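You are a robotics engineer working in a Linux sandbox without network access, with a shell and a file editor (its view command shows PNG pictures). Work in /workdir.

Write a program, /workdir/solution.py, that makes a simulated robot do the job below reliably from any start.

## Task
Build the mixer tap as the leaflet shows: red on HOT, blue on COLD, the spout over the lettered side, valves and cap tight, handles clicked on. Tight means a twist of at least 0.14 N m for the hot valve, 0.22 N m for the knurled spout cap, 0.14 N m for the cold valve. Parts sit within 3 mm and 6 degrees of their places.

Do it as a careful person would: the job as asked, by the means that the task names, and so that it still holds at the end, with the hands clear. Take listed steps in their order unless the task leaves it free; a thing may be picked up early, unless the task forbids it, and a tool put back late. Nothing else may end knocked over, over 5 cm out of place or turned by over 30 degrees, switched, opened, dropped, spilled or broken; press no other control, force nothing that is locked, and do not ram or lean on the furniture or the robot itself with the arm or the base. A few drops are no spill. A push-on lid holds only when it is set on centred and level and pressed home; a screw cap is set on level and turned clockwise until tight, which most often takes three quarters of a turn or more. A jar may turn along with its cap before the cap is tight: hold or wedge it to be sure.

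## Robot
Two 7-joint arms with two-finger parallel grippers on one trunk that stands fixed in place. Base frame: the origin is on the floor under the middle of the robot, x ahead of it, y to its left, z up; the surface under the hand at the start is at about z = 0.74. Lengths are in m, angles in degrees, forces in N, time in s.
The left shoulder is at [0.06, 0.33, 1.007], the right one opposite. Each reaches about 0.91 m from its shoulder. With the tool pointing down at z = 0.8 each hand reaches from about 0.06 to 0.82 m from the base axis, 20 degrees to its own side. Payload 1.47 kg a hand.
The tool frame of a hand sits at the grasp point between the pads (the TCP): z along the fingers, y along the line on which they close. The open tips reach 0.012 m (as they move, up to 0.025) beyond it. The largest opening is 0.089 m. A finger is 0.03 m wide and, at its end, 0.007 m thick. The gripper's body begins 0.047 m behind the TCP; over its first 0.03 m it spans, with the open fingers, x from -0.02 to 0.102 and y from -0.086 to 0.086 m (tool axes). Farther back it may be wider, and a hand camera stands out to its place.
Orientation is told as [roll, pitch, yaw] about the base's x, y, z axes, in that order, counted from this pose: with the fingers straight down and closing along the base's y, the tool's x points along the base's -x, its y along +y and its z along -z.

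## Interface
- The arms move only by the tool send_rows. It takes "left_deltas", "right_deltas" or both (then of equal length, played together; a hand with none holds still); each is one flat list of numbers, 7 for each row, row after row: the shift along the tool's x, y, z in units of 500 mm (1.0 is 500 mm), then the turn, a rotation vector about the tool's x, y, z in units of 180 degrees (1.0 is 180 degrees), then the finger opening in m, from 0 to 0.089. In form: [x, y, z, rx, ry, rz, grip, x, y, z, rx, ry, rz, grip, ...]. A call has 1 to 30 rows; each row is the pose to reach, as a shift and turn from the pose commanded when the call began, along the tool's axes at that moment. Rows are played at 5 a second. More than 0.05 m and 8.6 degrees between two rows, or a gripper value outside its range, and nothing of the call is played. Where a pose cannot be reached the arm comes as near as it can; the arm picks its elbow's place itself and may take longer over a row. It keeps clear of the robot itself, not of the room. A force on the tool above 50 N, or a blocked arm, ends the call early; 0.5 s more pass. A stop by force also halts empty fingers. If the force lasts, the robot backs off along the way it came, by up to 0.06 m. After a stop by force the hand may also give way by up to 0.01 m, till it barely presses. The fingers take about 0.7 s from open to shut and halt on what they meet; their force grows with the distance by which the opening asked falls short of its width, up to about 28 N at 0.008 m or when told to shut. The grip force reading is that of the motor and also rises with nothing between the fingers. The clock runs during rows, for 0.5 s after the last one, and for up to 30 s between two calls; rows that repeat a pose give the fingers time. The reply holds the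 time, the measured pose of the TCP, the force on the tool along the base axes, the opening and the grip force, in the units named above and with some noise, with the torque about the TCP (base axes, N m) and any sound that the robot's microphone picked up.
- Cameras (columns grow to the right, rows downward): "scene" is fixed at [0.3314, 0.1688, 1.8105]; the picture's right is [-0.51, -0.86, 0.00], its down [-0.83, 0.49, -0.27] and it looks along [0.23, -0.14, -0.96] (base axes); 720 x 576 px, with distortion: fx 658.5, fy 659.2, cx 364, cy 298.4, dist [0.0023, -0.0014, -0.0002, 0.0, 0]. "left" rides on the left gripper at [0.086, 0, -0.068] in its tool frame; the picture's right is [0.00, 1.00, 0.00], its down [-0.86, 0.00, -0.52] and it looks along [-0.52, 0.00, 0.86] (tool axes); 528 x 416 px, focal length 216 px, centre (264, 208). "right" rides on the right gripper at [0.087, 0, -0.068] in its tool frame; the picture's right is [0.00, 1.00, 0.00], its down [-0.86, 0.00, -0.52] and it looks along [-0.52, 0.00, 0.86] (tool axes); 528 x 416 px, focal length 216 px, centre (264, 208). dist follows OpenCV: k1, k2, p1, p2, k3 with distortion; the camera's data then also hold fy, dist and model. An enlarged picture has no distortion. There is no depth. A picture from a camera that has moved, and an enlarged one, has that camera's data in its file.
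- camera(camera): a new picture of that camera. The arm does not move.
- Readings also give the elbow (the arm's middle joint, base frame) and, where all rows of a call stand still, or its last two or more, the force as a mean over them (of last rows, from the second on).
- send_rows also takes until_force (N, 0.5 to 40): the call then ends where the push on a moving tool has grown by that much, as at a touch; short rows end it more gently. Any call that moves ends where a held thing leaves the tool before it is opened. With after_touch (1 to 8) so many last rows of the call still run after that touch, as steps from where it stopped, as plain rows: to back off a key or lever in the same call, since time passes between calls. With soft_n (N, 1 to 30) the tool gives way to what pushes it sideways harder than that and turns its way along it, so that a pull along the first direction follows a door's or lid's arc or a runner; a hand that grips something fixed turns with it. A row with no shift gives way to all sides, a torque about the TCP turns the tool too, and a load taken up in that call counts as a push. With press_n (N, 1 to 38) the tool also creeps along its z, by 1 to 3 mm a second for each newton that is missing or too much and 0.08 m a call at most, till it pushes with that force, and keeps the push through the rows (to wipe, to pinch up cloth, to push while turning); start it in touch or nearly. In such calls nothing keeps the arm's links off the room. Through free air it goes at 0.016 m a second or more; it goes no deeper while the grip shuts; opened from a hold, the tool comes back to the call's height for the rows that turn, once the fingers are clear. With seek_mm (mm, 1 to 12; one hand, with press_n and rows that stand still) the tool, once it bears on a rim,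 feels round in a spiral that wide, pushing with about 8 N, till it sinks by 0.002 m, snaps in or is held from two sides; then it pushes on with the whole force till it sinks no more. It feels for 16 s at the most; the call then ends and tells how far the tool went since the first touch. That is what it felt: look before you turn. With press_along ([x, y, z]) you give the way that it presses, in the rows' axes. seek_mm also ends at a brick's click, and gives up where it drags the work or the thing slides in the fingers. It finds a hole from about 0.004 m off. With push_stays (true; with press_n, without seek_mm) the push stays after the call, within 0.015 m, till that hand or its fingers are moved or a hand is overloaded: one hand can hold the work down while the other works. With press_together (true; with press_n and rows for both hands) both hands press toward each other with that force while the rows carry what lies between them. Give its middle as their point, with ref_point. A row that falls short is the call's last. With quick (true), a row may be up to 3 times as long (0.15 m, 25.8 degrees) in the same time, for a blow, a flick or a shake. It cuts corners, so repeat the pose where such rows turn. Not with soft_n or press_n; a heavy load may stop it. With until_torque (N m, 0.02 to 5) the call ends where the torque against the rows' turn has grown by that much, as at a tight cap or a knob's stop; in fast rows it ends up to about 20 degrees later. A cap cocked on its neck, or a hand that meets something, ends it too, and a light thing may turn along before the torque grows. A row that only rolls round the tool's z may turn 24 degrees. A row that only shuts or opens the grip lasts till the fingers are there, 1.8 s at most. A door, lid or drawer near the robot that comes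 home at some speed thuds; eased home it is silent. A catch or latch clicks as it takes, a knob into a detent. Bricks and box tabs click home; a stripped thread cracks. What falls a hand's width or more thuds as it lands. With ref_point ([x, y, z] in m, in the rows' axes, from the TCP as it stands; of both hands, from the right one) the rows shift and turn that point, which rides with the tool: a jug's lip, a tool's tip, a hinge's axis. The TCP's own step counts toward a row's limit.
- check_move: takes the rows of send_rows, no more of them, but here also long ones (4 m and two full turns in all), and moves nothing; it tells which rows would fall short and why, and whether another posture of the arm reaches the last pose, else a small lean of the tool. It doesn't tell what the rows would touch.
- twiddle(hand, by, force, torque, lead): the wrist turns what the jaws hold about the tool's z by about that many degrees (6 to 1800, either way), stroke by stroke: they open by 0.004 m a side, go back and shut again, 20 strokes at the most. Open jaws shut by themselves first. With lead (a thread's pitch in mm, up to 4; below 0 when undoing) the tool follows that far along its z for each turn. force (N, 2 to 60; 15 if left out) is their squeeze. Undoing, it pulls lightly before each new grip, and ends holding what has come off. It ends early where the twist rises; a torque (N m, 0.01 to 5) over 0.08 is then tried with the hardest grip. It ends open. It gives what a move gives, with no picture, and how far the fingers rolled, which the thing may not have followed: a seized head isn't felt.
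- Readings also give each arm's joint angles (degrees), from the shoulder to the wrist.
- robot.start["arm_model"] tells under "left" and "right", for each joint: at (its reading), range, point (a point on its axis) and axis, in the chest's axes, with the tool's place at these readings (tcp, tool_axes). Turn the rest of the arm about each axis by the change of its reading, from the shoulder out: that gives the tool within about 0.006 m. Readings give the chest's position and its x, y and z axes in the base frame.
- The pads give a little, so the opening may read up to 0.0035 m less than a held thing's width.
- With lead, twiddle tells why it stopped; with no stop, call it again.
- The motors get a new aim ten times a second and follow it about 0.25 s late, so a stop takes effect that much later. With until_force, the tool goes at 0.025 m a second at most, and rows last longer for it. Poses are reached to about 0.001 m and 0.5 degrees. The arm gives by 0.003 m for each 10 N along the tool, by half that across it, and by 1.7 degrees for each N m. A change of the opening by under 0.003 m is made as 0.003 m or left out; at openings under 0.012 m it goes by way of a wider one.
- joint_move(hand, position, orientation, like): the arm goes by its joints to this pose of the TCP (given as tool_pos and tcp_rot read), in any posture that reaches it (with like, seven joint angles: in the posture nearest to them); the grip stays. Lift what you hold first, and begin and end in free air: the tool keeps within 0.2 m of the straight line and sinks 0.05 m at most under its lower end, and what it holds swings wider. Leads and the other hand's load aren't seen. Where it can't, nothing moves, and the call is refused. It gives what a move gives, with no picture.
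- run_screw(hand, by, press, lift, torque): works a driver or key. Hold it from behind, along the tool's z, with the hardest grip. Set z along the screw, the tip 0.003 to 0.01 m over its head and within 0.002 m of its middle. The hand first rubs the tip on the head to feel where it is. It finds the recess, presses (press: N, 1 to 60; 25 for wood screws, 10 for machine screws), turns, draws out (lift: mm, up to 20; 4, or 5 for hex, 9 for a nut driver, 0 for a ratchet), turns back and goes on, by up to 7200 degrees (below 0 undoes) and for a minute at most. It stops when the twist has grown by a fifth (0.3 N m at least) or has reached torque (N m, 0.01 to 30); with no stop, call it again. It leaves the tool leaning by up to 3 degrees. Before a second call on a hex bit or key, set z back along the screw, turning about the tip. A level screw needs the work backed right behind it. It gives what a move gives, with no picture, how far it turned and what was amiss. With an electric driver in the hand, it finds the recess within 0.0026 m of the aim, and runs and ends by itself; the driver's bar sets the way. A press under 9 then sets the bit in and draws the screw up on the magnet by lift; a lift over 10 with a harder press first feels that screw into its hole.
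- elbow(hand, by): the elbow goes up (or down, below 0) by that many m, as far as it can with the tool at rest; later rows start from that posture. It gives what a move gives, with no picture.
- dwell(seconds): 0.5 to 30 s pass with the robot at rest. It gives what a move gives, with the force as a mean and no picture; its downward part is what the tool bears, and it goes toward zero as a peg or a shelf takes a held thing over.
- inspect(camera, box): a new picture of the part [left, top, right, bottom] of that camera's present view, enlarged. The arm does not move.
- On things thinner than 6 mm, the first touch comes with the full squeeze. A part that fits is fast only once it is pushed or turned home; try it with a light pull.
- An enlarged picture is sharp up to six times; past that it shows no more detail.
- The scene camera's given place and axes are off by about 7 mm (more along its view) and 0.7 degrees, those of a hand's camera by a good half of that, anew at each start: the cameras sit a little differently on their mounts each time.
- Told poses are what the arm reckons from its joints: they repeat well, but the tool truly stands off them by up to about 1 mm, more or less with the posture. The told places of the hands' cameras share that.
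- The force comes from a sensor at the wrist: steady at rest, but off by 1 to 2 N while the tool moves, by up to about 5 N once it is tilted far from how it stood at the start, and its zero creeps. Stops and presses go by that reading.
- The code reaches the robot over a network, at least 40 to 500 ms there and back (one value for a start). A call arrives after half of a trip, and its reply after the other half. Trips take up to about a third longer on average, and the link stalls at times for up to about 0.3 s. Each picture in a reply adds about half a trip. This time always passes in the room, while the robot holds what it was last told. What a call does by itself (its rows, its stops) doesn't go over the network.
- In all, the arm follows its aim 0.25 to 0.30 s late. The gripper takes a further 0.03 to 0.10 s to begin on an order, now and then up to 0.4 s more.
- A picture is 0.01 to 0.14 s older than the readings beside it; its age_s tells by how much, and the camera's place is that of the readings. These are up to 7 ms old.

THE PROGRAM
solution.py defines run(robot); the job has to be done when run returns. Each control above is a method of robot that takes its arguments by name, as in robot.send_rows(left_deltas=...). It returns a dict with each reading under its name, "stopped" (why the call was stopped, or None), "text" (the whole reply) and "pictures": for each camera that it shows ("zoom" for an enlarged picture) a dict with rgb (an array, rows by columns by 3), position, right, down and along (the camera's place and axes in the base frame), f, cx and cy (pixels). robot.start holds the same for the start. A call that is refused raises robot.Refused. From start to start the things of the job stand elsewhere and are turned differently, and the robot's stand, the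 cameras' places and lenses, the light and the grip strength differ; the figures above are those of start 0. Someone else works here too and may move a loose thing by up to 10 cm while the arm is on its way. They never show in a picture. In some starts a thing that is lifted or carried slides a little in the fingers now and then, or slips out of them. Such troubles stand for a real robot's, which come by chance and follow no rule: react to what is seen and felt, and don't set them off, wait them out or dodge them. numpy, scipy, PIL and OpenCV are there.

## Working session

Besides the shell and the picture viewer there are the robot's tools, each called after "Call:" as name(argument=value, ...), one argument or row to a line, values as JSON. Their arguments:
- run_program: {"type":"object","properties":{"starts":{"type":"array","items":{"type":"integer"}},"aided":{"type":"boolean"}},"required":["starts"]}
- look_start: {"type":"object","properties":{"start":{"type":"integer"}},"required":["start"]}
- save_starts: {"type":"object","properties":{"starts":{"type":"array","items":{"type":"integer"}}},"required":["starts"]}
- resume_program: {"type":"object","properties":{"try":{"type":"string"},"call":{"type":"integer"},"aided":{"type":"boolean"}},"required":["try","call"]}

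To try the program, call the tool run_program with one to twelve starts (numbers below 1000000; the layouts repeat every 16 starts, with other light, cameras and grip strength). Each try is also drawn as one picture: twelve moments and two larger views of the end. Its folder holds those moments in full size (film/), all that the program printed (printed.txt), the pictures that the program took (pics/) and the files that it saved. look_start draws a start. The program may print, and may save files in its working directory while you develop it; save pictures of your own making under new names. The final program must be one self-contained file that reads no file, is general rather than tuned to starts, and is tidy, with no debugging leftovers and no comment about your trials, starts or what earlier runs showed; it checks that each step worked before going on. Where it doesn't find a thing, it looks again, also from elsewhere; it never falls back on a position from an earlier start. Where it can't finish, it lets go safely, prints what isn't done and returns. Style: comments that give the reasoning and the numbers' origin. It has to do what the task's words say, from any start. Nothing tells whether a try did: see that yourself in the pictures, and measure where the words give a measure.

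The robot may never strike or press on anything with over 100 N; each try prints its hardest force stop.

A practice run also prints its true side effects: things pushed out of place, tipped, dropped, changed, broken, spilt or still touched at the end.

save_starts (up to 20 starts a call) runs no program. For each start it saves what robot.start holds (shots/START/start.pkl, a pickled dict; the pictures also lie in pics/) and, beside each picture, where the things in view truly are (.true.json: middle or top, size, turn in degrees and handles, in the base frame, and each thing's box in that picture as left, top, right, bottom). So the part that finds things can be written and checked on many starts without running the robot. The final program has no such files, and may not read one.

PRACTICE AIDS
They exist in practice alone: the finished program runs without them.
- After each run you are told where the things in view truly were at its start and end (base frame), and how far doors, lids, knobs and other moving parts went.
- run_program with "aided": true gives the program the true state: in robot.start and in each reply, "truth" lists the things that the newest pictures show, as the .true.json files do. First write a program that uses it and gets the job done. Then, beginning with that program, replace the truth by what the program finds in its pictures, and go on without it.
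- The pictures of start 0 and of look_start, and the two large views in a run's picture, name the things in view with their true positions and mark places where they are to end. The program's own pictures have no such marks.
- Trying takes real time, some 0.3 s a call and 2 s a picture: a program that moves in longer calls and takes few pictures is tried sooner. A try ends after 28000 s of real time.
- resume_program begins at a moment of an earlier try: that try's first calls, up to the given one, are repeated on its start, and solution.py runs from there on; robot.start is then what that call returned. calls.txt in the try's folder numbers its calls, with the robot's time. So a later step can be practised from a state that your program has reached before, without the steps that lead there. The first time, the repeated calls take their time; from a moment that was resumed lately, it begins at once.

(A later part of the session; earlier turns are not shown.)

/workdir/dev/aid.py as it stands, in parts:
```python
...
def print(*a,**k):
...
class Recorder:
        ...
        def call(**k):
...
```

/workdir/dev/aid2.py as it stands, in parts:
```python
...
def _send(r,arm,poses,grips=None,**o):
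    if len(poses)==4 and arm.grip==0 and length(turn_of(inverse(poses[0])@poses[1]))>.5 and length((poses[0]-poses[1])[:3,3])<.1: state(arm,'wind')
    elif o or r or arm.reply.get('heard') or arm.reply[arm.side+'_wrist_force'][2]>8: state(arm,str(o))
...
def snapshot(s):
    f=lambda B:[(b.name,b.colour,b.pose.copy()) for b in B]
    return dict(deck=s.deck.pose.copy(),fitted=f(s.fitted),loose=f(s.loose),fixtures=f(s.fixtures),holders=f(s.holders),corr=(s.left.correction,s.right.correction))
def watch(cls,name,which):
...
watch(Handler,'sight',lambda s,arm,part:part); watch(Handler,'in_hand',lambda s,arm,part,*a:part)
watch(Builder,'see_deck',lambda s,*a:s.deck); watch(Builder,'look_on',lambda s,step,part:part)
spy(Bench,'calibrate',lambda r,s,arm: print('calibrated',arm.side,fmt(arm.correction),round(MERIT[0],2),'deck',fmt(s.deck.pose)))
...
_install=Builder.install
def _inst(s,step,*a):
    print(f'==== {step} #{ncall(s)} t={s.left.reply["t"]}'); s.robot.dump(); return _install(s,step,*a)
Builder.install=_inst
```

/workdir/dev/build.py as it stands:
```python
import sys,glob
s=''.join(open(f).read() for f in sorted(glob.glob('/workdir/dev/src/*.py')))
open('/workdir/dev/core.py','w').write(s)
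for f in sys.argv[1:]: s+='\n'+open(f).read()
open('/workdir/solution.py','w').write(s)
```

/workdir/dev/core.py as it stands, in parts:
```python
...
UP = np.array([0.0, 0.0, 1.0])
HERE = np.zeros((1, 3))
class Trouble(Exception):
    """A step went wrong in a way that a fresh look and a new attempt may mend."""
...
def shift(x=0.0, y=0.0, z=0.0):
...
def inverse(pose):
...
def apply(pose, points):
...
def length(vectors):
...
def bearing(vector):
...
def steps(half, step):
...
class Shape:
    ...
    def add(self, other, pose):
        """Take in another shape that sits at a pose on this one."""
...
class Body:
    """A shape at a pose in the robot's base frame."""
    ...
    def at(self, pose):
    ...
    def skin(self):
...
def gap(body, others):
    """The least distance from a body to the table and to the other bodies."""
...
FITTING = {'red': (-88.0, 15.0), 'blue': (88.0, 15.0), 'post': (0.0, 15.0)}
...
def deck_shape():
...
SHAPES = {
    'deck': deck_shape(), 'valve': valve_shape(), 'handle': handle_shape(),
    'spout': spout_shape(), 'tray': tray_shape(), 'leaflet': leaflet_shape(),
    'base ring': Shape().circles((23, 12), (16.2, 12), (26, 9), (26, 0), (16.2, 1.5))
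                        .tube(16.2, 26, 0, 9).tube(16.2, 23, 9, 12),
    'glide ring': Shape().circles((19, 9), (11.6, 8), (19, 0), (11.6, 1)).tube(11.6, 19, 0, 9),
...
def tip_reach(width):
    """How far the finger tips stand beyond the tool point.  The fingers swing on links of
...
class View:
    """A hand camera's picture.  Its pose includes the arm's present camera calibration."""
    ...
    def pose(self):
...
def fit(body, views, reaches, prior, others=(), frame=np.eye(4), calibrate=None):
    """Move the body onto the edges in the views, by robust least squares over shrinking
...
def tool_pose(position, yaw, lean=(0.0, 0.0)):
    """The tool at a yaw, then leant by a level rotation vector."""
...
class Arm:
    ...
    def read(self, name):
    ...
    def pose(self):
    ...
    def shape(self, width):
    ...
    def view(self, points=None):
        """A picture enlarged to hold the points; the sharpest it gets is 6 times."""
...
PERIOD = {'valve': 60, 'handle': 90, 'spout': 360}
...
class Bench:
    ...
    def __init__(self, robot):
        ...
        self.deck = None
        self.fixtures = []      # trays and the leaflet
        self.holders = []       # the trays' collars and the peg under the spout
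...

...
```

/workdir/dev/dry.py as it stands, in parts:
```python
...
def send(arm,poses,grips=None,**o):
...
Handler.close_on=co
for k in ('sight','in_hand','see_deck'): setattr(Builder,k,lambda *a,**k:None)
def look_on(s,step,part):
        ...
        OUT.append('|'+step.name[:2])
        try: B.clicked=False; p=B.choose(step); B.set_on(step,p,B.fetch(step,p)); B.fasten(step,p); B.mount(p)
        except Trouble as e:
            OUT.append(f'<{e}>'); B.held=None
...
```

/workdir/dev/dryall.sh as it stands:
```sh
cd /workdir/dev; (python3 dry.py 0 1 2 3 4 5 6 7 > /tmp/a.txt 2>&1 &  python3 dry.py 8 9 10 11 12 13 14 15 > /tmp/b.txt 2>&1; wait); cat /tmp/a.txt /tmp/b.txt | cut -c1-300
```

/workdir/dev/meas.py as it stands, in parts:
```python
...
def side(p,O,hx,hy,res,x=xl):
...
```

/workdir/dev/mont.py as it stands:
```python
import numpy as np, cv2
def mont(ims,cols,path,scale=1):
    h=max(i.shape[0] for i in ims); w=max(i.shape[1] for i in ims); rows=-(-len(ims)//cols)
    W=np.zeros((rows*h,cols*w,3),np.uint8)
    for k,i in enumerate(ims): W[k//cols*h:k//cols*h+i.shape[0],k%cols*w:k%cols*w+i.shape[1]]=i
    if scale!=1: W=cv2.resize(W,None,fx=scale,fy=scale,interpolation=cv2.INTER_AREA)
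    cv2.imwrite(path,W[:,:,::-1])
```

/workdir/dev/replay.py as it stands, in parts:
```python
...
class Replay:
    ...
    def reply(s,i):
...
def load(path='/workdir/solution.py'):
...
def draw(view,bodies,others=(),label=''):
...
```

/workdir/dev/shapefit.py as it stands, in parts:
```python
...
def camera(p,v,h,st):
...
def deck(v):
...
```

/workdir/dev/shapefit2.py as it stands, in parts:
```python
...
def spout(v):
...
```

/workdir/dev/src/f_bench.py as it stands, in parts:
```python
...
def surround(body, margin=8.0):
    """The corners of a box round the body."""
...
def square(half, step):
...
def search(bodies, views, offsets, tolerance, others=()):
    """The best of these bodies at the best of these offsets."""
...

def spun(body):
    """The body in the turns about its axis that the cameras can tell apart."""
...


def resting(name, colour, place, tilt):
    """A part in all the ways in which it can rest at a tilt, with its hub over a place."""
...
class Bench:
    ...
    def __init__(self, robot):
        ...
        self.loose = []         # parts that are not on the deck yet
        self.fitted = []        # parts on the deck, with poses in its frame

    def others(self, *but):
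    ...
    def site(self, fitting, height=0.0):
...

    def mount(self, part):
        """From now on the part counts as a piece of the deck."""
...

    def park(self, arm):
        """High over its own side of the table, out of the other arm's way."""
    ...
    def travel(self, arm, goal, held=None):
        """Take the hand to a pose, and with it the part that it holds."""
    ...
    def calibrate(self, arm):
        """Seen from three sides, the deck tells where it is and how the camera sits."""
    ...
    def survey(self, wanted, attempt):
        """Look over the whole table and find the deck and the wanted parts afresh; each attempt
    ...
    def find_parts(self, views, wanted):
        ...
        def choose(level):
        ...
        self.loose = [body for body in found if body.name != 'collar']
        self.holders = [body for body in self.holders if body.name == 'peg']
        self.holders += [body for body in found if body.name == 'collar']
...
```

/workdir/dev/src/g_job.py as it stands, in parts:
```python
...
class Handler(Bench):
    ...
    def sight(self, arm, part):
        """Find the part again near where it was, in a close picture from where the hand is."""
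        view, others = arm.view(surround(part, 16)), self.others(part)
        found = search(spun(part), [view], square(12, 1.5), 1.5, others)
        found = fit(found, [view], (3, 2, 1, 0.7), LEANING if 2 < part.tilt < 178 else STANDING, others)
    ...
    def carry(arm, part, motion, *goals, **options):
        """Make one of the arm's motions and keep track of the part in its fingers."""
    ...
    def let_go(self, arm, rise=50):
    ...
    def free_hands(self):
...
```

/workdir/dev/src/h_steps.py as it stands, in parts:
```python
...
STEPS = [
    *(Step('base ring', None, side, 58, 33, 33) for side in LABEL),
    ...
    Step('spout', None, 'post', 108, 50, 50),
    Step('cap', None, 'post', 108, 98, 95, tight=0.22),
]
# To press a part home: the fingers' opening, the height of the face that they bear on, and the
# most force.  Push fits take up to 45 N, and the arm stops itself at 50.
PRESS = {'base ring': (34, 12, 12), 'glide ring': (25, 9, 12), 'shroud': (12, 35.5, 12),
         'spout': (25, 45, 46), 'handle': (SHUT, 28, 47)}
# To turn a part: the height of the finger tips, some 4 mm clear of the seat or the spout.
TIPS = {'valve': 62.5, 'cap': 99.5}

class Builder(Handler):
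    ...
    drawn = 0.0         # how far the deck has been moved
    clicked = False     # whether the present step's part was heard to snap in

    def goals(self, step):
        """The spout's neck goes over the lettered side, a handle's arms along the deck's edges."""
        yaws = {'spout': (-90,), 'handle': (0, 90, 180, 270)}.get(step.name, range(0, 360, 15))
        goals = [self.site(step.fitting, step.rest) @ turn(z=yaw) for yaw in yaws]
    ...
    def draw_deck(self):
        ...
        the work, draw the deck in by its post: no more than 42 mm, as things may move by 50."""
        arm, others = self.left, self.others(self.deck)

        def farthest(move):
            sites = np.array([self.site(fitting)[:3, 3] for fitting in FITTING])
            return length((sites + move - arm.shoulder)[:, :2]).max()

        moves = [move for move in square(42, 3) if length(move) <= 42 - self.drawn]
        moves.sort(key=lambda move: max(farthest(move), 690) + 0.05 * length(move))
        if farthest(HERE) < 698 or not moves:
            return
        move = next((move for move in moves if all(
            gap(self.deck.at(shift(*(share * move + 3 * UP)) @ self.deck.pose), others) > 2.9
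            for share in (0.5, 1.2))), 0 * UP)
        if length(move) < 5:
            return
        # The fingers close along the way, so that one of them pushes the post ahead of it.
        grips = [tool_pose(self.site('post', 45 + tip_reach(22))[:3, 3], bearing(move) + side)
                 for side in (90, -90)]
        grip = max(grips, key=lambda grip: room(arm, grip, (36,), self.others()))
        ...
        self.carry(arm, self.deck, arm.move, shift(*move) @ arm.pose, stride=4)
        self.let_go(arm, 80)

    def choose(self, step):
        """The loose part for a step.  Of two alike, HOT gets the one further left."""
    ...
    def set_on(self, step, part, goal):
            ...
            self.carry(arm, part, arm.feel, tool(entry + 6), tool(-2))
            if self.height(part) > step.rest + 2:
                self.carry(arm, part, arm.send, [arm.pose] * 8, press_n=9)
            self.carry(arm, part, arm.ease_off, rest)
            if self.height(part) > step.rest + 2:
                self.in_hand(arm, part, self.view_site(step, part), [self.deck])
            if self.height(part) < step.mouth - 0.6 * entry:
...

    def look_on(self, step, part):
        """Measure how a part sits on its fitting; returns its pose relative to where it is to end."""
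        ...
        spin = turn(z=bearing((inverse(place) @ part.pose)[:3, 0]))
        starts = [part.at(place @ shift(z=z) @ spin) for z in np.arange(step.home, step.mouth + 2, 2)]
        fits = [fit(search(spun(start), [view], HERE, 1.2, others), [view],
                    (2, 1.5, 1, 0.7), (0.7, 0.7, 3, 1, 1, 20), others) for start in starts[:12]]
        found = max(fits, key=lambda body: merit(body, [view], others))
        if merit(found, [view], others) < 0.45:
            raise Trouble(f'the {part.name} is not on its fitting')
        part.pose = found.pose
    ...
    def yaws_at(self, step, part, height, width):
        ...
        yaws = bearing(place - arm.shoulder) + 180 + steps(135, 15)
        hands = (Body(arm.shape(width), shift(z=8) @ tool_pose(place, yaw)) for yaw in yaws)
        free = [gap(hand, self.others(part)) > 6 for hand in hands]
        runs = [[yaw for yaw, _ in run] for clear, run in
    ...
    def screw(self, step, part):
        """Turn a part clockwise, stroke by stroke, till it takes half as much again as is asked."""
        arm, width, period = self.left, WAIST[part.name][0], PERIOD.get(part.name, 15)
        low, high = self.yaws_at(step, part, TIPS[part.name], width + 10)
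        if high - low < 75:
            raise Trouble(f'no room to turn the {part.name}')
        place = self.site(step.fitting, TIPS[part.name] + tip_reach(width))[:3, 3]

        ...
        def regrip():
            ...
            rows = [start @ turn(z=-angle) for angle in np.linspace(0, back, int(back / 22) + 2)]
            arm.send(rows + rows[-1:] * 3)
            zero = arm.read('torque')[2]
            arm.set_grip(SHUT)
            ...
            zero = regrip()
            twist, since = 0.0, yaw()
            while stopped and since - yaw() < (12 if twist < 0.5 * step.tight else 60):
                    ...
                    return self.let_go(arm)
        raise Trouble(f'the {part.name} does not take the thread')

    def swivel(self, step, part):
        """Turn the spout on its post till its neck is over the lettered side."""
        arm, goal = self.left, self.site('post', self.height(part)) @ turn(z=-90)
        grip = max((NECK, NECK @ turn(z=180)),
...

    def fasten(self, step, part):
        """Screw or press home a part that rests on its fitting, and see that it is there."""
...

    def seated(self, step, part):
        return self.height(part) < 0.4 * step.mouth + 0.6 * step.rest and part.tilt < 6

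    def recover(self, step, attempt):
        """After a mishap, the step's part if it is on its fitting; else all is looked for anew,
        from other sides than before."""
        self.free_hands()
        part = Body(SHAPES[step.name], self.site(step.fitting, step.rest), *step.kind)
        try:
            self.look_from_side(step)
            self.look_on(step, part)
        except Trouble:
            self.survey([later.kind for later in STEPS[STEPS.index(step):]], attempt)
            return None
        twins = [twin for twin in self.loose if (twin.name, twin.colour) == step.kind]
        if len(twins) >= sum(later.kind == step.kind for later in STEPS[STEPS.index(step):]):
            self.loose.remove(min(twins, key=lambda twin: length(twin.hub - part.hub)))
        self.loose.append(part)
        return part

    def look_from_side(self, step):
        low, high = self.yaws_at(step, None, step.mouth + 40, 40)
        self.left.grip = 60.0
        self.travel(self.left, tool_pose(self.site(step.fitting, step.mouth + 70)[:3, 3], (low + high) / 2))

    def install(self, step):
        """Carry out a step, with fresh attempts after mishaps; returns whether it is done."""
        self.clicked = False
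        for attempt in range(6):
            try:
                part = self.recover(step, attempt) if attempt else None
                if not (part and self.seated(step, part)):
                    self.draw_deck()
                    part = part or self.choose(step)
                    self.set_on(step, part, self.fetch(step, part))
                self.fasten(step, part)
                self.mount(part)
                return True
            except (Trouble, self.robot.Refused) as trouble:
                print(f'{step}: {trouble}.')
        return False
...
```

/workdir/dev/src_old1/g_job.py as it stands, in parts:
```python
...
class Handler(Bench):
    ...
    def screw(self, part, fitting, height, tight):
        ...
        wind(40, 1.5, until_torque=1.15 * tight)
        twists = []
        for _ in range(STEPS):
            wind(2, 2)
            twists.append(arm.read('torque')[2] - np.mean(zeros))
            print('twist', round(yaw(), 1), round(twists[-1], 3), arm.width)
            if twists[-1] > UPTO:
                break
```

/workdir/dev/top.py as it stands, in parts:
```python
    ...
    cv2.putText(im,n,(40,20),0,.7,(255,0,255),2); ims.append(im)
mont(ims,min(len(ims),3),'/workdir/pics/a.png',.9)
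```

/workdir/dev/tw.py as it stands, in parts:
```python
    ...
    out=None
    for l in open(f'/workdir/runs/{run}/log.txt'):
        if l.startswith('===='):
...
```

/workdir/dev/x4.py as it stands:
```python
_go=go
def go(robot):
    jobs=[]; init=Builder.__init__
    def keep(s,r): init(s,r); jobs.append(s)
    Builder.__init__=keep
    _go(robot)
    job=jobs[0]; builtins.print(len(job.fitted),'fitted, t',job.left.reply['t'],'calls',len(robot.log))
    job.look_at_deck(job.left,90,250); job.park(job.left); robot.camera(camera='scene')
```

```bash
cd /workdir; cat > solution.py <<'EOF'
import numpy as np
def run(robot):
    def turn(by):
        return robot.send_rows(left_deltas=[0,0,0,0,0,by/360,0]+[0,0,0,0,0,by/180,0]*3)
    for k in range(22):
        r=turn(1.5); T=[r['left_torque'][2]]+[robot.dwell(seconds=.5)['left_torque'][2] for _ in range(5)]
        print(r['left_tcp_rot'][2],r['left_gripper_width'],r['left_wrist_force'],T,round(np.mean(T),2),r.get('heard') or '')
        if np.mean(T)>.75: break
    r=robot.send_rows(left_deltas=[0,0,0,0,0,0,.05]*2); print([robot.dwell(seconds=.5)['left_torque'][2] for _ in range(5)])
    robot.send_rows(left_deltas=[0,0,-.05,0,0,0,.05,0,0,-.1,0,0,0,.05,0,0,-.15,0,0,0,.05]); robot.camera(camera='scene')
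EOF
```

```text
(no output)
```

Call:
resume_program(
  try="013_start7",
  call=165,
)

```text
start 7: the program ran to its end; ended at 497 s after 140 calls; force stops 0; side effects: none; picture: runs/014_start7/film.png
truly, at the start (base frame, m): marble tap deck middle [0.597, 0.205, 0.794], turned 53.0 degrees; chrome base ring middle [0.58, 0.422, 0.75], turned -90.0 degrees; chrome shroud middle [0.39, 0.437, 0.758], turned -34.0 degrees; chrome base ring middle [0.58, -0.022, 0.75], turned -90.0 degrees; chrome shroud middle [0.58, -0.192, 0.762], turned -90.0 degrees; white glide ring middle [0.675, 0.512, 0.748], turned -90.0 degrees; swan neck spout middle [0.7, -0.167, 0.779], turned 0.0 degrees; hot valve middle [0.38, 0.552, 0.753], turned -67.0 degrees; hot cross handle middle [0.675, 0.422, 0.758], turned -90.0 degrees; cold valve middle [0.452, -0.048, 0.753], turned -19.0 degrees; cold cross handle middle [0.675, -0.022, 0.758], turned -90.0 degrees; knurled spout cap middle [0.675, 0.597, 0.755], turned -90.0 degrees; second tap tray middle [0.655, -0.112, 0.753], turned -90.0 degrees
truly, at the end (base frame, m): marble tap deck middle [0.597, 0.205, 0.794], turned 53.0 degrees; chrome base ring middle [0.58, 0.422, 0.75], turned -90.0 degrees; chrome shroud middle [0.39, 0.437, 0.758], turned -34.0 degrees; chrome base ring middle [0.58, -0.022, 0.75], turned -90.0 degrees; chrome shroud middle [0.58, -0.192, 0.762], turned -90.0 degrees; white glide ring middle [0.586, 0.214, 0.785], turned -110.0 degrees; swan neck spout middle [0.628, 0.18, 0.825], turned 51.0 degrees; hot valve middle [0.38, 0.552, 0.753], turned -67.0 degrees; hot cross handle middle [0.675, 0.422, 0.758], turned -90.0 degrees; cold valve middle [0.452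, -0.048, 0.753], turned -19.0 degrees; cold cross handle middle [0.675, -0.022, 0.758], turned -90.0 degrees; knurled spout cap middle [0.586, 0.214, 0.846], turned -138.0 degrees; mixer tap leaflet middle [0.911, 0.198, 0.873], turned -89.0 degrees; first tap tray middle [0.655, 0.512, 0.747], turned -90.0 degrees; second tap tray middle [0.655, -0.112, 0.753], turned -90.0 degrees
-72.0 0.0377 [0.2, 0.3, -0.3] [0.38, 0.12, 0.25, 0.17, 0.0, 0.05] 0.16 
-73.5 0.0381 [-3.0, 1.4, 1.2] [0.26, 0.15, 0.18, 0.13, 0.01, 0.13] 0.14 
-75.0 0.0381 [-0.5, -0.3, -0.2] [0.19, 0.12, 0.21, 0.16, -0.05, -0.09] 0.09 
-76.7 0.0381 [-0.5, 0.5, -0.4] [0.25, 0.1, 0.0, 0.07, 0.09, -0.05] 0.08 
-78.2 0.0381 [0.0, 0.4, -0.1] [0.28, 0.05, 0.05, 0.14, 0.09, -0.1] 0.08 
-79.5 0.0381 [-0.1, 0.1, -0.3] [0.27, 0.02, 0.14, 0.07, -0.11, -0.17] 0.04 
-81.3 0.0377 [-2.9, 1.2, 1.0] [0.19, 0.0, 0.03, -0.13, -0.02, -0.02] 0.01 
-82.9 0.0377 [-0.4, 0.6, -0.4] [0.01, 0.12, 0.05, -0.14, -0.05, 0.04] 0.0 
-84.2 0.0377 [-3.1, 1.3, -0.3] [0.16, 0.15, -0.06, 0.09, 0.07, 0.04] 0.08 
-86.1 0.0377 [-1.3, 0.0, -0.4] [0.15, 0.17, 0.07, -0.08, -0.05, 0.04] 0.05 
-87.2 0.0377 [-2.1, -1.1, 0.0] [0.12, 0.02, -0.08, 0.02, -0.01, -0.16] -0.02 
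-88.8 0.0377 [-2.6, -0.6, -0.5] [0.26, 0.06, 0.12, -0.03, -0.05, -0.04] 0.05 
-90.3 0.0377 [-3.6, -0.1, -0.5] [0.24, 0.21, 0.08, 0.0, -0.02, 0.05] 0.09 
-91.6 0.0377 [-5.5, -0.5, 0.0] [0.31, 0.15, 0.14, 0.14, 0.1, 0.0] 0.14 
-93.0 0.0377 [-2.6, -1.4, -0.7] [0.35, 0.32, 0.24, 0.16, 0.12, 0.06] 0.21 
-94.6 0.0377 [-2.1, -1.9, -0.4] [0.33, 0.18, 0.2, 0.19, 0.14, 0.1] 0.19 
-95.8 0.0377 [-3.7, -0.4, -0.5] [0.38, 0.28, 0.25, 0.21, 0.09, 0.13] 0.22 
-97.2 0.0377 [-5.1, -0.3, 0.0] [0.44, 0.32, 0.29, 0.19, 0.11, 0.15] 0.25 
-98.8 0.0377 [-4.9, -0.3, -0.3] [0.41, 0.33, 0.27, 0.18, 0.1, 0.11] 0.23 
-100.4 0.0377 [-3.6, -0.4, -0.4] [0.34, 0.23, 0.2, 0.23, 0.13, 0.13] 0.21 
-101.7 0.0377 [-4.6, 0.0, 0.2] [0.38, 0.3, 0.23, 0.18, 0.15, 0.12] 0.23 
-103.3 0.0377 [-3.6, 0.8, -0.4] [0.37, 0.25, 0.15, 0.19, 0.14, 0.15] 0.21 
[0.0, 0.0, 0.0, 0.01, 0.0]
```

```bash
cd /workdir; cat > solution.py <<'EOF'
import numpy as np
def run(robot):
    def turn(by,n=1,g=0):
        rows=[]
        for k in range(n): rows+=[0,0,0,0,0,by/180*(k+1)/n,g]
        return robot.send_rows(left_deltas=rows+rows[-7:])
    def cap():
        t=robot.inspect(camera='left',box=[200,150,330,300])['truth']
        return [(x['yaw'],x['centre'][2]) for x in t if 'cap' in x['name'] or 'spout' in x['name']]
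    print(cap())
    s=''
    for k in range(8):
        r=turn(-5,2); s+=f"{r['left_tcp_rot'][2]:.0f}:{r['left_torque'][2]} {cap()[-1][0]}; "
    print('undo',s)
    r=turn(-30,6); print(r['left_tcp_rot'][2],r['left_torque'][2],cap()); s=''
    for k in range(30):
        r=turn(3,2); s+=f"{r['left_tcp_rot'][2]:.0f}:{r['left_torque'][2]} {cap()[-1][0]}; "
    print('do',s)
    r=robot.twiddle(hand='left',by=60,force=60,torque=0.35,lead=1.5); print(r['text'][-420:],r['stopped'],[k for k in r],cap())
    r=robot.twiddle(hand='left',by=60,force=60,torque=0.6,lead=1.5); print(r['text'][-320:],r['stopped'],cap())
EOF
```

```text
(no output)
```

Call:
resume_program(
  try="013_start7",
  call=165,
  aided=true,
)

```text
start 7: the program ran to its end; ended at 411 s after 83 calls; force stops 0; side effects: none; picture: runs/015_start7/film.png
truly, at the start (base frame, m): marble tap deck middle [0.597, 0.205, 0.794], turned 53.0 degrees; chrome base ring middle [0.58, 0.422, 0.75], turned -90.0 degrees; chrome shroud middle [0.39, 0.437, 0.758], turned -34.0 degrees; chrome base ring middle [0.58, -0.022, 0.75], turned -90.0 degrees; chrome shroud middle [0.58, -0.192, 0.762], turned -90.0 degrees; white glide ring middle [0.675, 0.512, 0.748], turned -90.0 degrees; swan neck spout middle [0.7, -0.167, 0.779], turned 0.0 degrees; hot valve middle [0.38, 0.552, 0.753], turned -67.0 degrees; hot cross handle middle [0.675, 0.422, 0.758], turned -90.0 degrees; cold valve middle [0.452, -0.048, 0.753], turned -19.0 degrees; cold cross handle middle [0.675, -0.022, 0.758], turned -90.0 degrees; knurled spout cap middle [0.675, 0.597, 0.755], turned -90.0 degrees; second tap tray middle [0.655, -0.112, 0.753], turned -90.0 degrees
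truly, at the end (base frame, m): marble tap deck middle [0.597, 0.205, 0.794], turned 53.0 degrees; chrome base ring middle [0.58, 0.422, 0.75], turned -90.0 degrees; chrome shroud middle [0.39, 0.437, 0.758], turned -34.0 degrees; chrome base ring middle [0.58, -0.022, 0.75], turned -90.0 degrees; chrome shroud middle [0.58, -0.192, 0.762], turned -90.0 degrees; white glide ring middle [0.586, 0.214, 0.785], turned -111.0 degrees; swan neck spout middle [0.628, 0.18, 0.825], turned 52.0 degrees; hot valve middle [0.38, 0.552, 0.753], turned -67.0 degrees; hot cross handle middle [0.675, 0.422, 0.758], turned -90.0 degrees; cold valve middle [0.452, -0.048, 0.753], turned -19.0 degrees; cold cross handle middle [0.675, -0.022, 0.758], turned -90.0 degrees; knurled spout cap middle [0.586, 0.214, 0.846], turned -143.0 degrees; mixer tap leaflet middle [0.911, 0.198, 0.873], turned -89.0 degrees; first tap tray middle [0.655, 0.512, 0.747], turned -90.0 degrees; second tap tray middle [0.655, -0.112, 0.753], turned -90.0 degrees
[(51.0, 0.825), (-137.0, 0.846)]
undo -67:-0.15 -137.0; -62:-0.16 -137.0; -56:-0.18 -132.0; -51:0.0 -127.0; -46:0.04 -122.0; -41:-0.05 -117.0; -36:-0.05 -112.0; -31:-0.02 -107.0; 
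-1.1 -0.03 [(52.0, 0.825), (-77.0, 0.847)]
do -4:0.0 -80.0; -7:0.04 -83.0; -10:0.0 -86.0; -13:-0.02 -89.0; -16:-0.02 -92.0; -19:0.04 -95.0; -22:0.01 -98.0; -25:0.03 -101.0; -28:-0.01 -104.0; -31:0.02 -107.0; -34:0.05 -110.0; -37:0.01 -113.0; -40:0.03 -116.0; -43:-0.05 -119.0; -46:-0.02 -122.0; -49:0.0 -125.0; -52:-0.06 -129.0; -55:0.09 -134.0; -58:0.32 -135.0; -60:0.32 -137.0; -63:0.32 -139.0; -66:0.59 -141.0; -69:0.52 -143.0; -72:0.42 -143.0; -75:0.35 -143.0; -78:0.36 -143.0; -82:0.3 -143.0; -85:0.27 -143.0; -88:0.24 -143.0; -91:0.26 -143.0; 
2]
right_mean force: [0.24, 0.04, 0.26]
right_torque: [-0.03, 0.06, 0.01]
right_gripper_width: 0.0292
right_grasp_force: 0.0
right_joint angles: [-20.5, 2.5, -2.5, 108.5, 0.1, 69.1, -0.1]
right_elbow: [0.12, -0.3549, 1.2971]
chest position: [-0.0, -0.0002, 1.0069]
chest axes: [[1.0, 0.0, 0.0], [0.0, 1.0, 0.0], [0.0, 0.0, 1.0]]
fingers rolled: 1.0
strokes: 2
stopped: the twist at the wrist rose to the torque asked for the twist at the wrist rose to the torque asked for ['stopped', 'text', 't', 'left_tool_pos', 'left_tcp_rot', 'left_wrist_force', 'left_mean force', 'left_torque', 'left_gripper_width', 'left_grasp_force', 'left_joint angles', 'left_elbow', 'right_tool_pos', 'right_tcp_rot', 'right_wrist_force', 'right_mean force', 'right_torque', 'right_gripper_width', 'right_grasp_force', 'right_joint angles', 'right_elbow', 'chest position', 'chest axes', 'fingers rolled', 'strokes', 'truth', 'pictures'] [(52.0, 0.825), (-143.0, 0.846)]
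right_torque: [-0.05, 0.05, 0.01]
right_gripper_width: 0.0292
right_grasp_force: 0.1
right_joint angles: [-20.5, 2.5, -2.5, 108.5, 0.1, 69.1, -0.1]
right_elbow: [0.12, -0.3549, 1.2971]
chest position: [-0.0, -0.0002, 1.0069]
chest axes: [[1.0, 0.0, 0.0], [0.0, 1.0, 0.0], [0.0, 0.0, 1.0]]
fingers rolled: 60.0
strokes: 1 None [(52.0, 0.825), (-143.0, 0.846)]
```

```bash
cd /workdir/dev; python3 - <<'EOF'
def sub(f,a,b):
    s=open(f).read(); assert s.count(a)==1,(f,a,s.count(a)); open(f,'w').write(s.replace(a,b))
def cut(f,a,b,new):
    s=open(f).read(); i=s.index(a); j=s.index(b,i) if b else len(s); open(f,'w').write(s[:i]+new+s[j:])
f='src/h_steps.py'
cut(f,'''        arm, others = self.left, self.others(self.deck)

        def farthest''','        # The fingers close along the way','''        arm, others = self.left, self.others(self.deck)

        def farthest(move):
            sites = np.array([self.site(fitting)[:3, 3] for fitting in FITTING])
            return length((sites + move - arm.shoulder)[:, :2]).max()

        def space(move):
            return gap(self.deck.at(shift(*(move + 4 * UP)) @ self.deck.pose), others)

        way = min(farthest(HERE) - 688, 42 - self.drawn)
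        inward = bearing(arm.shoulder - self.deck.middle)
        moves = [apply(turn(z=inward + side), (way, 0, 0)) for side in steps(50, 10)]
        moves = [move for move in moves if way > 10
                 and min(space(move / 2), space(1.2 * move)) > space(0 * move) - 1]
        if not moves:
            return
        move = min(moves, key=farthest)
''')
sub(f,'''        self.let_go(arm, 80)
''','''        self.let_go(arm, 80)
        self.calibrate(arm)
''')
sub(f,'''            if self.height(part) > step.rest + 2:
                self.carry(arm, part, arm.send, [arm.pose] * 8, press_n=9)
''','''            if self.height(part) > step.rest + 2:
                # It brushed the mouth.  A steady push goes on by 3 mm a row where it is free.
                rows = int(8 + (self.height(part) - step.rest) / 3)
                self.carry(arm, part, arm.send, [arm.pose] * min(rows, 30), press_n=9)
''')
sub(f,'''        starts = [part.at(place @ shift(z=z) @ spin) for z in np.arange(step.home, step.mouth + 2, 2)]
        fits = [fit(search(spun(start), [view], HERE, 1.2, others), [view],
                    (2, 1.5, 1, 0.7), (0.7, 0.7, 3, 1, 1, 20), others) for start in starts[:12]]
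''','''        starts = [part.at(place @ shift(z=z) @ spin) for z in np.arange(step.home, step.mouth + 2, 2)]
        fits = [fit(search(spun(start, 45), [view], HERE, 1.2, others), [view],
                    (2, 1.5, 1, 0.7), (0.7, 0.7, 3, 1, 1, 20), others) for start in starts[:14]]
''')
cut('src/f_bench.py','def spun(body):','def resting','''def spun(body, doubt=6):
    """The body in the turns about its axis that the cameras can tell apart; the spout only in
    those within `doubt` of its present one."""
    spins = steps(doubt, 3) if body.name == 'spout' else np.arange(0, PERIOD.get(body.name, 1), 10)
    return [body.at(body.pose @ turn(z=spin)) for spin in spins]


''')
cut('src/f_bench.py',"        self.holders = [body for body in self.holders if body.name == 'peg']",None,'''        # The peg is hidden under the nozzle of the spout as that stands in its tray.
        pegs = [body for body in self.holders if body.name == 'peg']
        pegs += [Body(SHAPES['peg'], body.pose @ shift(x=116), 'peg') for body in self.loose
                 if body.name == 'spout' and body.tilt < 5]
        self.holders = pegs[:1] + [body for body in found if body.name == 'collar']
''')
cut('src/f_bench.py','    def mount(self, part):','    def park','''    def mount(self, step, part):
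        """From now on the part counts as a piece of the deck; with None, that of the step doesn't."""
        self.fitted.pop(step, None)
        if part:
            self.loose.remove(part)
            self.fitted[step] = part.at(inverse(self.deck.pose) @ part.pose)
        self.deck.shape = deck_shape()
        for piece in self.fitted.values():
            self.deck.shape.add(piece.shape, piece.pose)

''')
sub('src/f_bench.py',"self.fitted = []        # parts on the deck, with poses in its frame","self.fitted = {}        # for each step done its part, with a pose in the deck's frame")
sub('src/g_job.py','''arm.view(surround(part, 16)), self.others(part)
        found = search(spun(part), [view], square(12, 1.5), 1.5, others)''','''arm.view(surround(part, 18)), self.others(part)
        found = search(spun(part), [view], square(15, 1.5), 1.5, others)''')
sub(f,'''# To turn a part: the height of the finger tips, some 4 mm clear of the seat or the spout.
TIPS = {'valve': 62.5, 'cap': 99.5}''','''# To turn a part: the height of the finger tips, some 4 mm clear of the seat or the spout, and
# the degrees of a step in winding it tight.  The pads creep on the round cap, so it takes more.
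TURN = {'valve': (62.5, 1.5), 'cap': (99.5, 3.0)}''')
sub(f,"108, 98, 95, tight=0.22","108, 98.5, 95, tight=0.22")
sub(f,'''        low, high = self.yaws_at(step, part, TIPS[part.name], width + 10)
''','''        tips, notch = TURN[part.name]
        low, high = self.yaws_at(step, part, tips, width + 10)
''')
sub(f,"TIPS[part.name] + tip_reach(width)","tips + tip_reach(width)")
sub(f,'''            arm.send(rows + rows[-1:] * 3)
            zero = arm.read('torque')[2]''','''            arm.send(rows + rows[-1:])
            arm.send(rows[-1:] * 3)     # the grip had drawn the tool aside; this centres it again
            zero = arm.read('torque')[2]''')
cut(f,'''            twist, since = 0.0, yaw()''','''        raise Trouble(f'the {part.name} does not take the thread')''','''            twists = []
            while stopped and len(twists) * notch < (15 if max(twists, default=0) < 0.5 else 60):
                wind(notch, 1.5)
                twists.insert(0, (arm.read('torque')[2] - zero) / step.tight)
                # Readings scatter by up to 0.1 N m, so the more of them agree the lower the bar.
                if any(sum(twists[:count]) > count * bar for count, bar in ((1, 2.3), (3, 1.6), (8, 1.35))):
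                    return self.let_go(arm)
''')
sub(f,'"""Turn a part clockwise, stroke by stroke, till it takes half as much again as is asked."""','"""Turn a part clockwise, stroke by stroke, till it takes well over the twist asked for."""')
sub(f,'''    def swivel(self, step, part):
        """Turn the spout on its post till its neck is over the lettered side."""
        arm, goal = self.left, self.site('post', self.height(part)) @ turn(z=-90)''','''    def swivel(self, part, yaw):
        """Turn the spout on its post till its neck is at a yaw on the deck."""
        arm, goal = self.left, self.site('post', self.height(part)) @ turn(z=yaw)''')
sub(f,"yaws = {'spout': (-90,), ","yaws = {'spout': (ASKEW,), ")
sub(f,'''# To press a part home''','''# The neck belongs at -90 on the deck, but the cap drags it clockwise by 2 as it comes tight.
ASKEW = -88.5
# To press a part home''')
cut(f,'    def fasten(self, step, part):',None,'''    def seated(self, step, part):
        return self.height(part) < step.rest + 3 and part.tilt < 6

    def fasten(self, step, part):
        """Screw or press home a part that rests on its fitting, and see that it is there."""
        off = self.look_on(step, part)
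        if not self.seated(step, part):
            raise Trouble(f'the {part.name} is stuck part way on')
        if step.tight:
            self.screw(step, part)
            off = self.look_on(step, part)
        elif step.name == 'handle' or off[2, 3] > 1.8:
            self.clicked |= self.press(step, part)
            off = self.look_on(step, part)
        if step.name == 'spout':
            yaw, slack = (-90, 4) if CAP in self.fitted else (ASKEW, 2)
            if abs(bearing(off[:3, 0]) - yaw) > slack:
                self.swivelled = True
                self.swivel(part, yaw)
                off = self.look_on(step, part)
            if abs(bearing(off[:3, 0]) - yaw) > slack:
                raise Trouble('the spout is not over the lettered side')
        if step.name == 'handle' and not self.clicked:
            raise Trouble('the handle has not clicked')
        if length(off[:3, 3]) > 2.4 or part.tilt > 4:
            raise Trouble(f'the {part.name} is not home')

    def find_on(self, step):
        """The step's part, if it is on its fitting."""
        part = Body(SHAPES[step.name], self.site(step.fitting, step.rest) @ turn(z=-90), *step.kind)
        above = step.mouth + part.shape.skin[:, 2].max() + 40
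        low, high = self.yaws_at(step, None, above - 25, 40)
        self.left.grip = 60.0
        self.travel(self.left, tool_pose(self.site(step.fitting, above)[:3, 3], (low + high) / 2))
        try:
            self.look_on(step, part)
        except Trouble:
            return None
        self.loose = [body for body in self.loose
                      if body.name != part.name or length((body.hub - part.hub)[:2]) > 25] + [part]
        return part

    def wanted(self):
        return [step.kind for step in STEPS if step not in self.fitted]

    def install(self, step, first=0):
        """Carry out a step; returns whether it is done.  After a mishap the part may be on its
        fitting already; if it isn't, all is looked for anew."""
        self.clicked = False
        for attempt in range(first, 7):
            try:
                part = None
                if attempt:
                    self.free_hands()
                    part = self.find_on(step)
                    if not part:
                        self.survey(self.wanted(), attempt)
                if not (part and self.seated(step, part)):
                    self.draw_deck()
                    part = part or self.choose(step)
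                    self.set_on(step, part, self.fetch(step, part))
                self.fasten(step, part)
                self.mount(step, part)
                return True
            except (Trouble, self.robot.Refused) as trouble:
                print(f'{step}: {trouble}.')
        return False

    def revisit(self, step):
        self.mount(step, None)
        return self.install(step, first=1)

    def begin(self):
        for attempt in range(4):
            try:
                self.survey(self.wanted(), attempt)
                return True
            except (Trouble, self.robot.Refused) as trouble:
                print(f'Looking over the table: {trouble}.')
        return False

    def build(self):
        if self.begin() and all(self.install(step) for step in STEPS):
            # The cap may have dragged the spout too far, and turning that back may ease the cap.
            self.swivelled = False
            if self.revisit(SPOUT) and self.swivelled:
                self.revisit(CAP)


def run(robot):
    job = Builder(robot)
    job.build()
    try:
        job.free_hands()
        job.park(job.left)
    except (Trouble, robot.Refused) as trouble:
        print(f'Drawing back: {trouble}.')
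    undone = ', '.join(str(step) for step in STEPS if step not in job.fitted)
    print(f'Not done: {undone}.' if undone else 'The tap is built.')
''')
sub(f,'''tight=0.22),
]
''','''tight=0.22),
]
SPOUT, CAP = STEPS[-2:]
''')
sub(f,'''was heard to snap in
''','''was heard to snap in
    swivelled = False   # whether the spout has been turned on its post
''')
sub(f,'''        hands = (Body(arm.shape(width), shift(z=8) @ tool_pose(place, yaw)) for yaw in yaws)
        free = [gap(hand, self.others(part)) > 6 for hand in hands]''','''        hands = (Body(arm.shape(max(width, 36)), shift(z=8) @ tool_pose(place, yaw)) for yaw in yaws)
        free = [gap(hand, self.others(part)) > 6 for hand in hands]''')
sub('aid2.py','fitted=f(s.fitted)','fitted=f(s.fitted.values())')
sub('aid2.py','''if len(poses)==4 and arm.grip==0 and''','''if len(poses) in (4,5) and arm.grip==0 and''')
sub('aid2.py','''def _inst(s,step,*a):''','''def _inst(s,step,*a,**k):''')
sub('aid2.py','''return _install(s,step,*a)''','''return _install(s,step,*a,**k)''')
sub('dry.py','B.mount(p)\n        except','B.mount(step,p)\n        except')
sub('dry.py','B.mount(p)','B.mount(step,p)')
sub('dry.py',"for k in ('sight',","for k in ('calibrate','sight',")
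EOF
python3 build.py; sh dryall.sh | cut -c1-200 | grep -E "<|drawn[1-9]"
```

```text
4 9s 453s drawn42 |ba L8 |ba L10 |va L5/35 L7 |va R3/15e R6/30 L10 |sh L9 |sh R10 L10 |ha L5 |ha R9/12 L9 |gl L8 |sp R2 L6/11 |ca L10/24 L10
14 7s 422s !ease-0.52 drawn42 |ba L7 |ba R10 L7 |va L5/25 L6 |va L5/25 L10 |sh L7 |sh R10 L8 |ha L5 |ha R9 L7 |gl L10 |sp R7 L5/11 |ca L10
```

```bash
cd /workdir/dev; cat > lo.py <<'EOF'
# helpers: rebuild the job's state at a note of a run
from off import *
import core
from replay import Replay
def restore(run):
    rb=Replay('/workdir/runs/'+run); N=pickle.load(open(f'/workdir/runs/{run}/notes.pkl','rb')); B=Builder(rb)
    def at(n):
        mk=lambda L:[Body(SHAPES[a],p.copy(),a,c) for a,c,p in L]
        B.deck=Body(deck_shape(),n['deck'].copy(),'deck'); B.loose=mk(n['loose']); B.fixtures=mk(n['fixtures']); B.holders=mk(n['holders'])
        B.fitted={[s for s in STEPS if s.name==b.name and length(b.pose[:2,3]-FITTING[s.fitting])<20][0]:b for b in mk(n['fitted'])}; B.mount(None,None)
        B.left.correction,B.right.correction=n['corr']; i=n['call']-1
        while rb.rec[i][0]!='inspect': i-=1
        j=i
        while 'left_tool_pos' not in rb.rec[j][2]: j-=1
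        B.left.reply=B.right.reply=rb.rec[j][2]; arm=getattr(B,rb.rec[i][1]['camera'])
        return View(rb.reply(i)['pictures']['zoom'],arm)
    return B,N,at
EOF
cat > d5.py <<'EOF'
from lo import *
M=[0]; _m=core.merit
def merit(*a,**k): M[0]=_m(*a,**k); return M[0]
core.merit=merit
for run in sys.argv[1:]:
    B,N,at=restore(run); s=run
    last={}
    for n in N:
        if n['what']=='look_on' and not n['ok']: last[n['name'],round(n['after'][0,3]/30),round(n['after'][1,3]/30)]=n
    for n in last.values():
        v=at(n); B.view_site=lambda *a:v
        step=[x for x in STEPS if x.name==n['name'] and length((B.site(x.fitting)-n['after'])[:2,3])<20][0]
        later=[x for x in STEPS[STEPS.index(step):] if x.fitting==step.fitting][:2]
        for x in later:
            p=Body(SHAPES[x.name],B.site(x.fitting,x.rest)@turn(z=-90),*x.kind); B.loose.append(p)
            try: B.look_on(x,p)
            except Trouble: pass
            s+=f" {'' if x is step else '('}{x.name[:3]} {M[0]:.2f}{'' if x is step else ')'}"
            B.mount(x,p)
    print(s)
EOF
python3 d5.py 013_start2 013_start4 013_start7 013_start9
```

```text
013_start2 bas 0.70 (val 0.28) bas 0.63 (val 0.24) val 0.78 (shr 0.22) val 0.74 (shr 0.25) shr 0.63 (han 0.19) shr 0.69 (han 0.19) han 0.73 han 0.71 gli 0.72 (spo 0.25) spo 0.68 (cap 0.39) cap 0.65
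013_start4 bas 0.64 (val 0.20) bas 0.71 (val 0.21) val 0.75 (shr 0.25) val 0.80 (shr 0.25) shr 0.67 (han 0.16) shr 0.73 (han 0.14) han 0.67 han 0.68 gli 0.61 (spo 0.25) spo 0.62 (cap 0.51)
013_start7 gli 0.67 (spo 0.27) spo 0.47 (cap 0.19) cap 0.61
013_start9 gli 0.64 (spo 0.25) spo 0.72 (cap 0.39) cap 0.60
```

```bash
cd /workdir/dev; cat > sn.py <<'EOF'
# sn.py RUN call.. RUN call.. : draw the fitted results of the notes at these calls
from lo import *
ims=[]
for a in sys.argv[1:]:
    if not a.isdigit(): B,N,at=restore(a); continue
    ns=[n for n in N if n['call']==int(a) and n['what']!='survey']; v=at(ns[-1])
    bs=[B.deck.at(n['after']) if n['name']=='deck' else Body(SHAPES[n['name']],n['after'],n['name']) for n in ns]
    im=draw(v,bs,bs); cv2.putText(im,f"#{a} "+' '.join(n['what']+n['ok'] for n in ns),(4,18),0,.6,(255,255,0),2); ims.append(im)
mont(ims,min(3,len(ims)),'/workdir/pics/a.png')
EOF
grep -E "(look_on|in_hand|sight) #[0-9]+ (spout|cap)" ../runs/013_start7/log.txt | cut -c1-150
```

```text
   sight #92 spout t[-1.45, 0.32, 0.0] r[0.0, -0.0, -0.9] 0.71  
   in_hand #97 spout t[0.26, -0.34, 0.28] r[0.1, -0.1, 0.0] 0.72  
   sight #104 spout t[0.34, -1.08, -0.75] r[1.9, 0.2, -0.1] 0.62  
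   in_hand #110 spout t[0.1, 0.88, 0.73] r[-0.2, -0.3, -0.5] 0.66  
   look_on #115 spout t[0.16, 0.52, -2.16] r[0.4, 2.3, 0.6] 0.66  => t[0.55, 0.49, 0.07] r[2.4, 0.9, -124.4]
   look_on #122 spout t[-0.41, -1.44, 1.71] r[-0.3, -1.8, 0.2] 0.47  => t[0.2, -0.12, 0.36] r[0.2, 0.5, -89.9]
   sight #124 cap t[-1.81, 0.52, -0.0] r[-0.0, -0.0, -0.0] 0.58  
   in_hand #129 cap t[-0.34, 0.46, 0.42] r[0.3, -0.3, 0.1] 0.49  
   look_on #134 cap t[0.35, -0.44, 0.53] r[0.4, -0.5, -1.5] 0.74  => t[-0.04, -0.3, 4.55] r[-0.2, -0.8, -91.6]
   look_on #168 cap t[-0.58, 1.84, -3.34] r[0.6, 1.1, 0.4] 0.61  => t[0.84, 0.49, 1.23] r[1.2, -0.4, -91.3]
```

```bash
cd /workdir/dev; python3 sn.py 013_start7 115 122 124 129 134 168
```

```text
(no output)
```

View /workdir/pics/a.png

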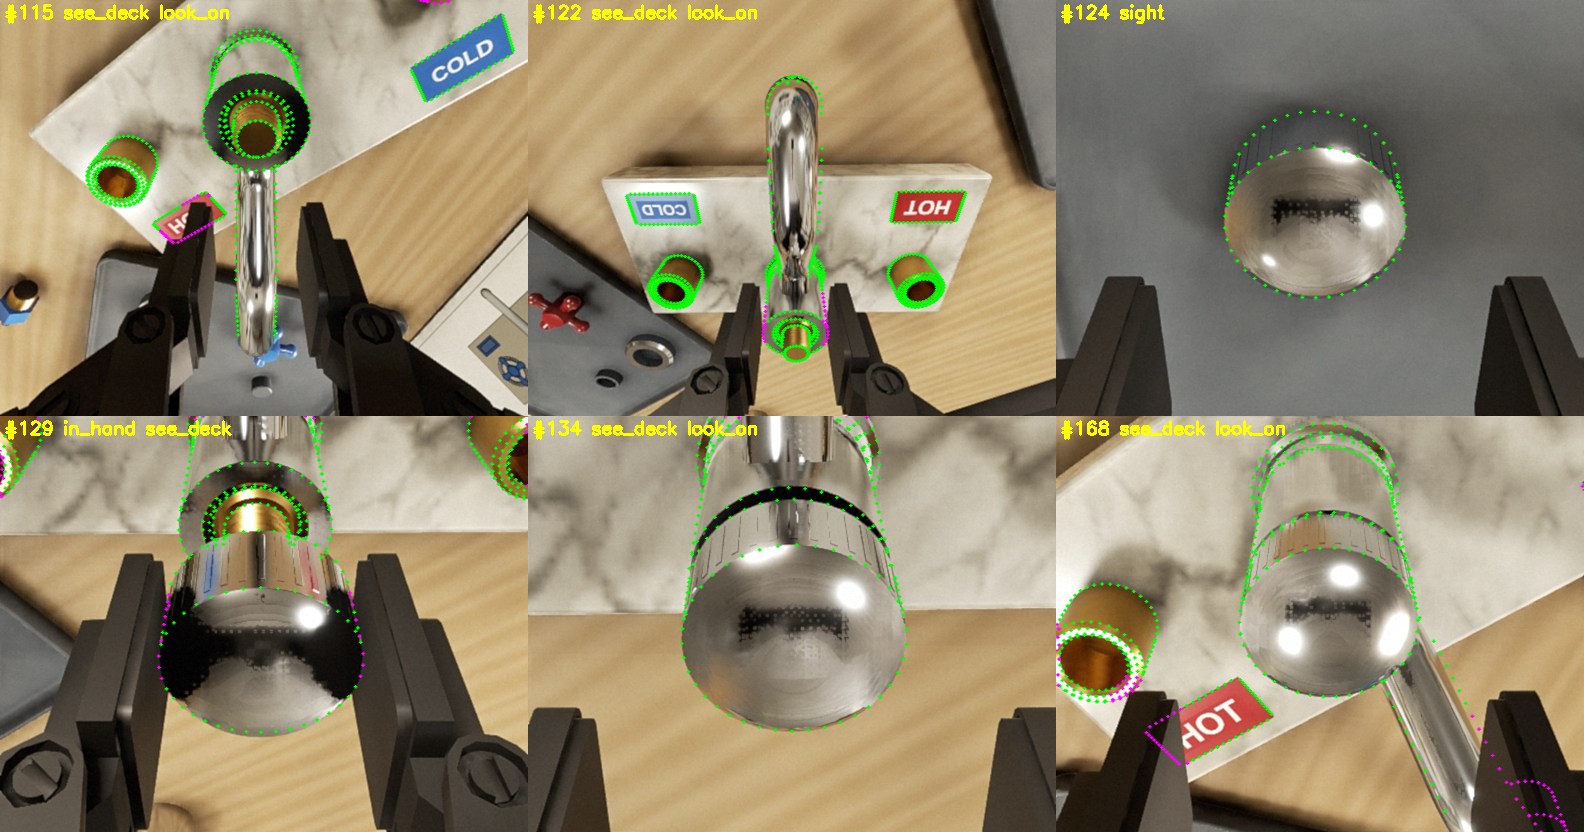

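```bash
cd /workdir/dev; python3 - <<'EOF'
def sub(f,a,b):
    s=open(f).read(); assert s.count(a)==1,(f,a,s.count(a)); open(f,'w').write(s.replace(a,b))
f='src/h_steps.py'
sub(f,'def look_on(self, step, part):','def look_on(self, step, part, sure=0.35):')
sub(f,'''others) < 0.45:
            raise Trouble(f'the {part.name} is not on its''','''others) < sure:
            raise Trouble(f'the {part.name} is not on its''')
sub(f,'''            self.look_on(step, part)
        except Trouble:
            return None
        self.loose = [body for body in self.loose
                      if body.name != part.name or length((body.hub - part.hub)[:2]) > 25] + [part]
        return part
''','''            self.look_on(step, part, 0.45)
        except Trouble:
            return None
        self.loose.append(part)
        return part

    def recover(self, step, attempt):
        """After a mishap: the step's part if it is on its fitting, and else a new survey.  Either
        look can err, so they take turns in going first."""
        def forget():
            self.loose = [body for body in self.loose
                          if length((body.hub - self.site(step.fitting)[:3, 3])[:2]) > 20]

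        self.free_hands()
        forget()
        part = self.find_on(step) if attempt % 2 else None
        if part:
            return part
        self.survey(self.wanted(), attempt)
        forget()
        found = [(body.name, body.colour) for body in self.loose]
        return self.find_on(step) if found.count(step.kind) < self.wanted().count(step.kind) else None
''')
sub(f,'''                part = None
                if attempt:
                    self.free_hands()
                    part = self.find_on(step)
                    if not part:
                        self.survey(self.wanted(), attempt)
''','''                part = self.recover(step, attempt) if attempt else None
''')
sub(f,'''        """Carry out a step; returns whether it is done.  After a mishap the part may be on its
        fitting already; if it isn't, all is looked for anew."""''','''        """Carry out a step, with new attempts after mishaps; returns whether it is done."""''')
sub('aid2.py',"watch(Builder,'look_on',lambda s,step,part:part)","watch(Builder,'look_on',lambda s,step,part,*a:part)")
open('x4.py','w').write('''_go=go
def go(robot):
    jobs=[]; init=Builder.__init__
    def keep(s,r): init(s,r); jobs.append(s)
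    Builder.__init__=keep
    _go(robot)
    job=jobs[0]; builtins.print(len(job.fitted),'fitted')
''')
EOF
cd ..; python3 dev/build.py dev/aid.py dev/aid2.py dev/x4.py; python3 -c "import solution"
```

```text
(no output)
```

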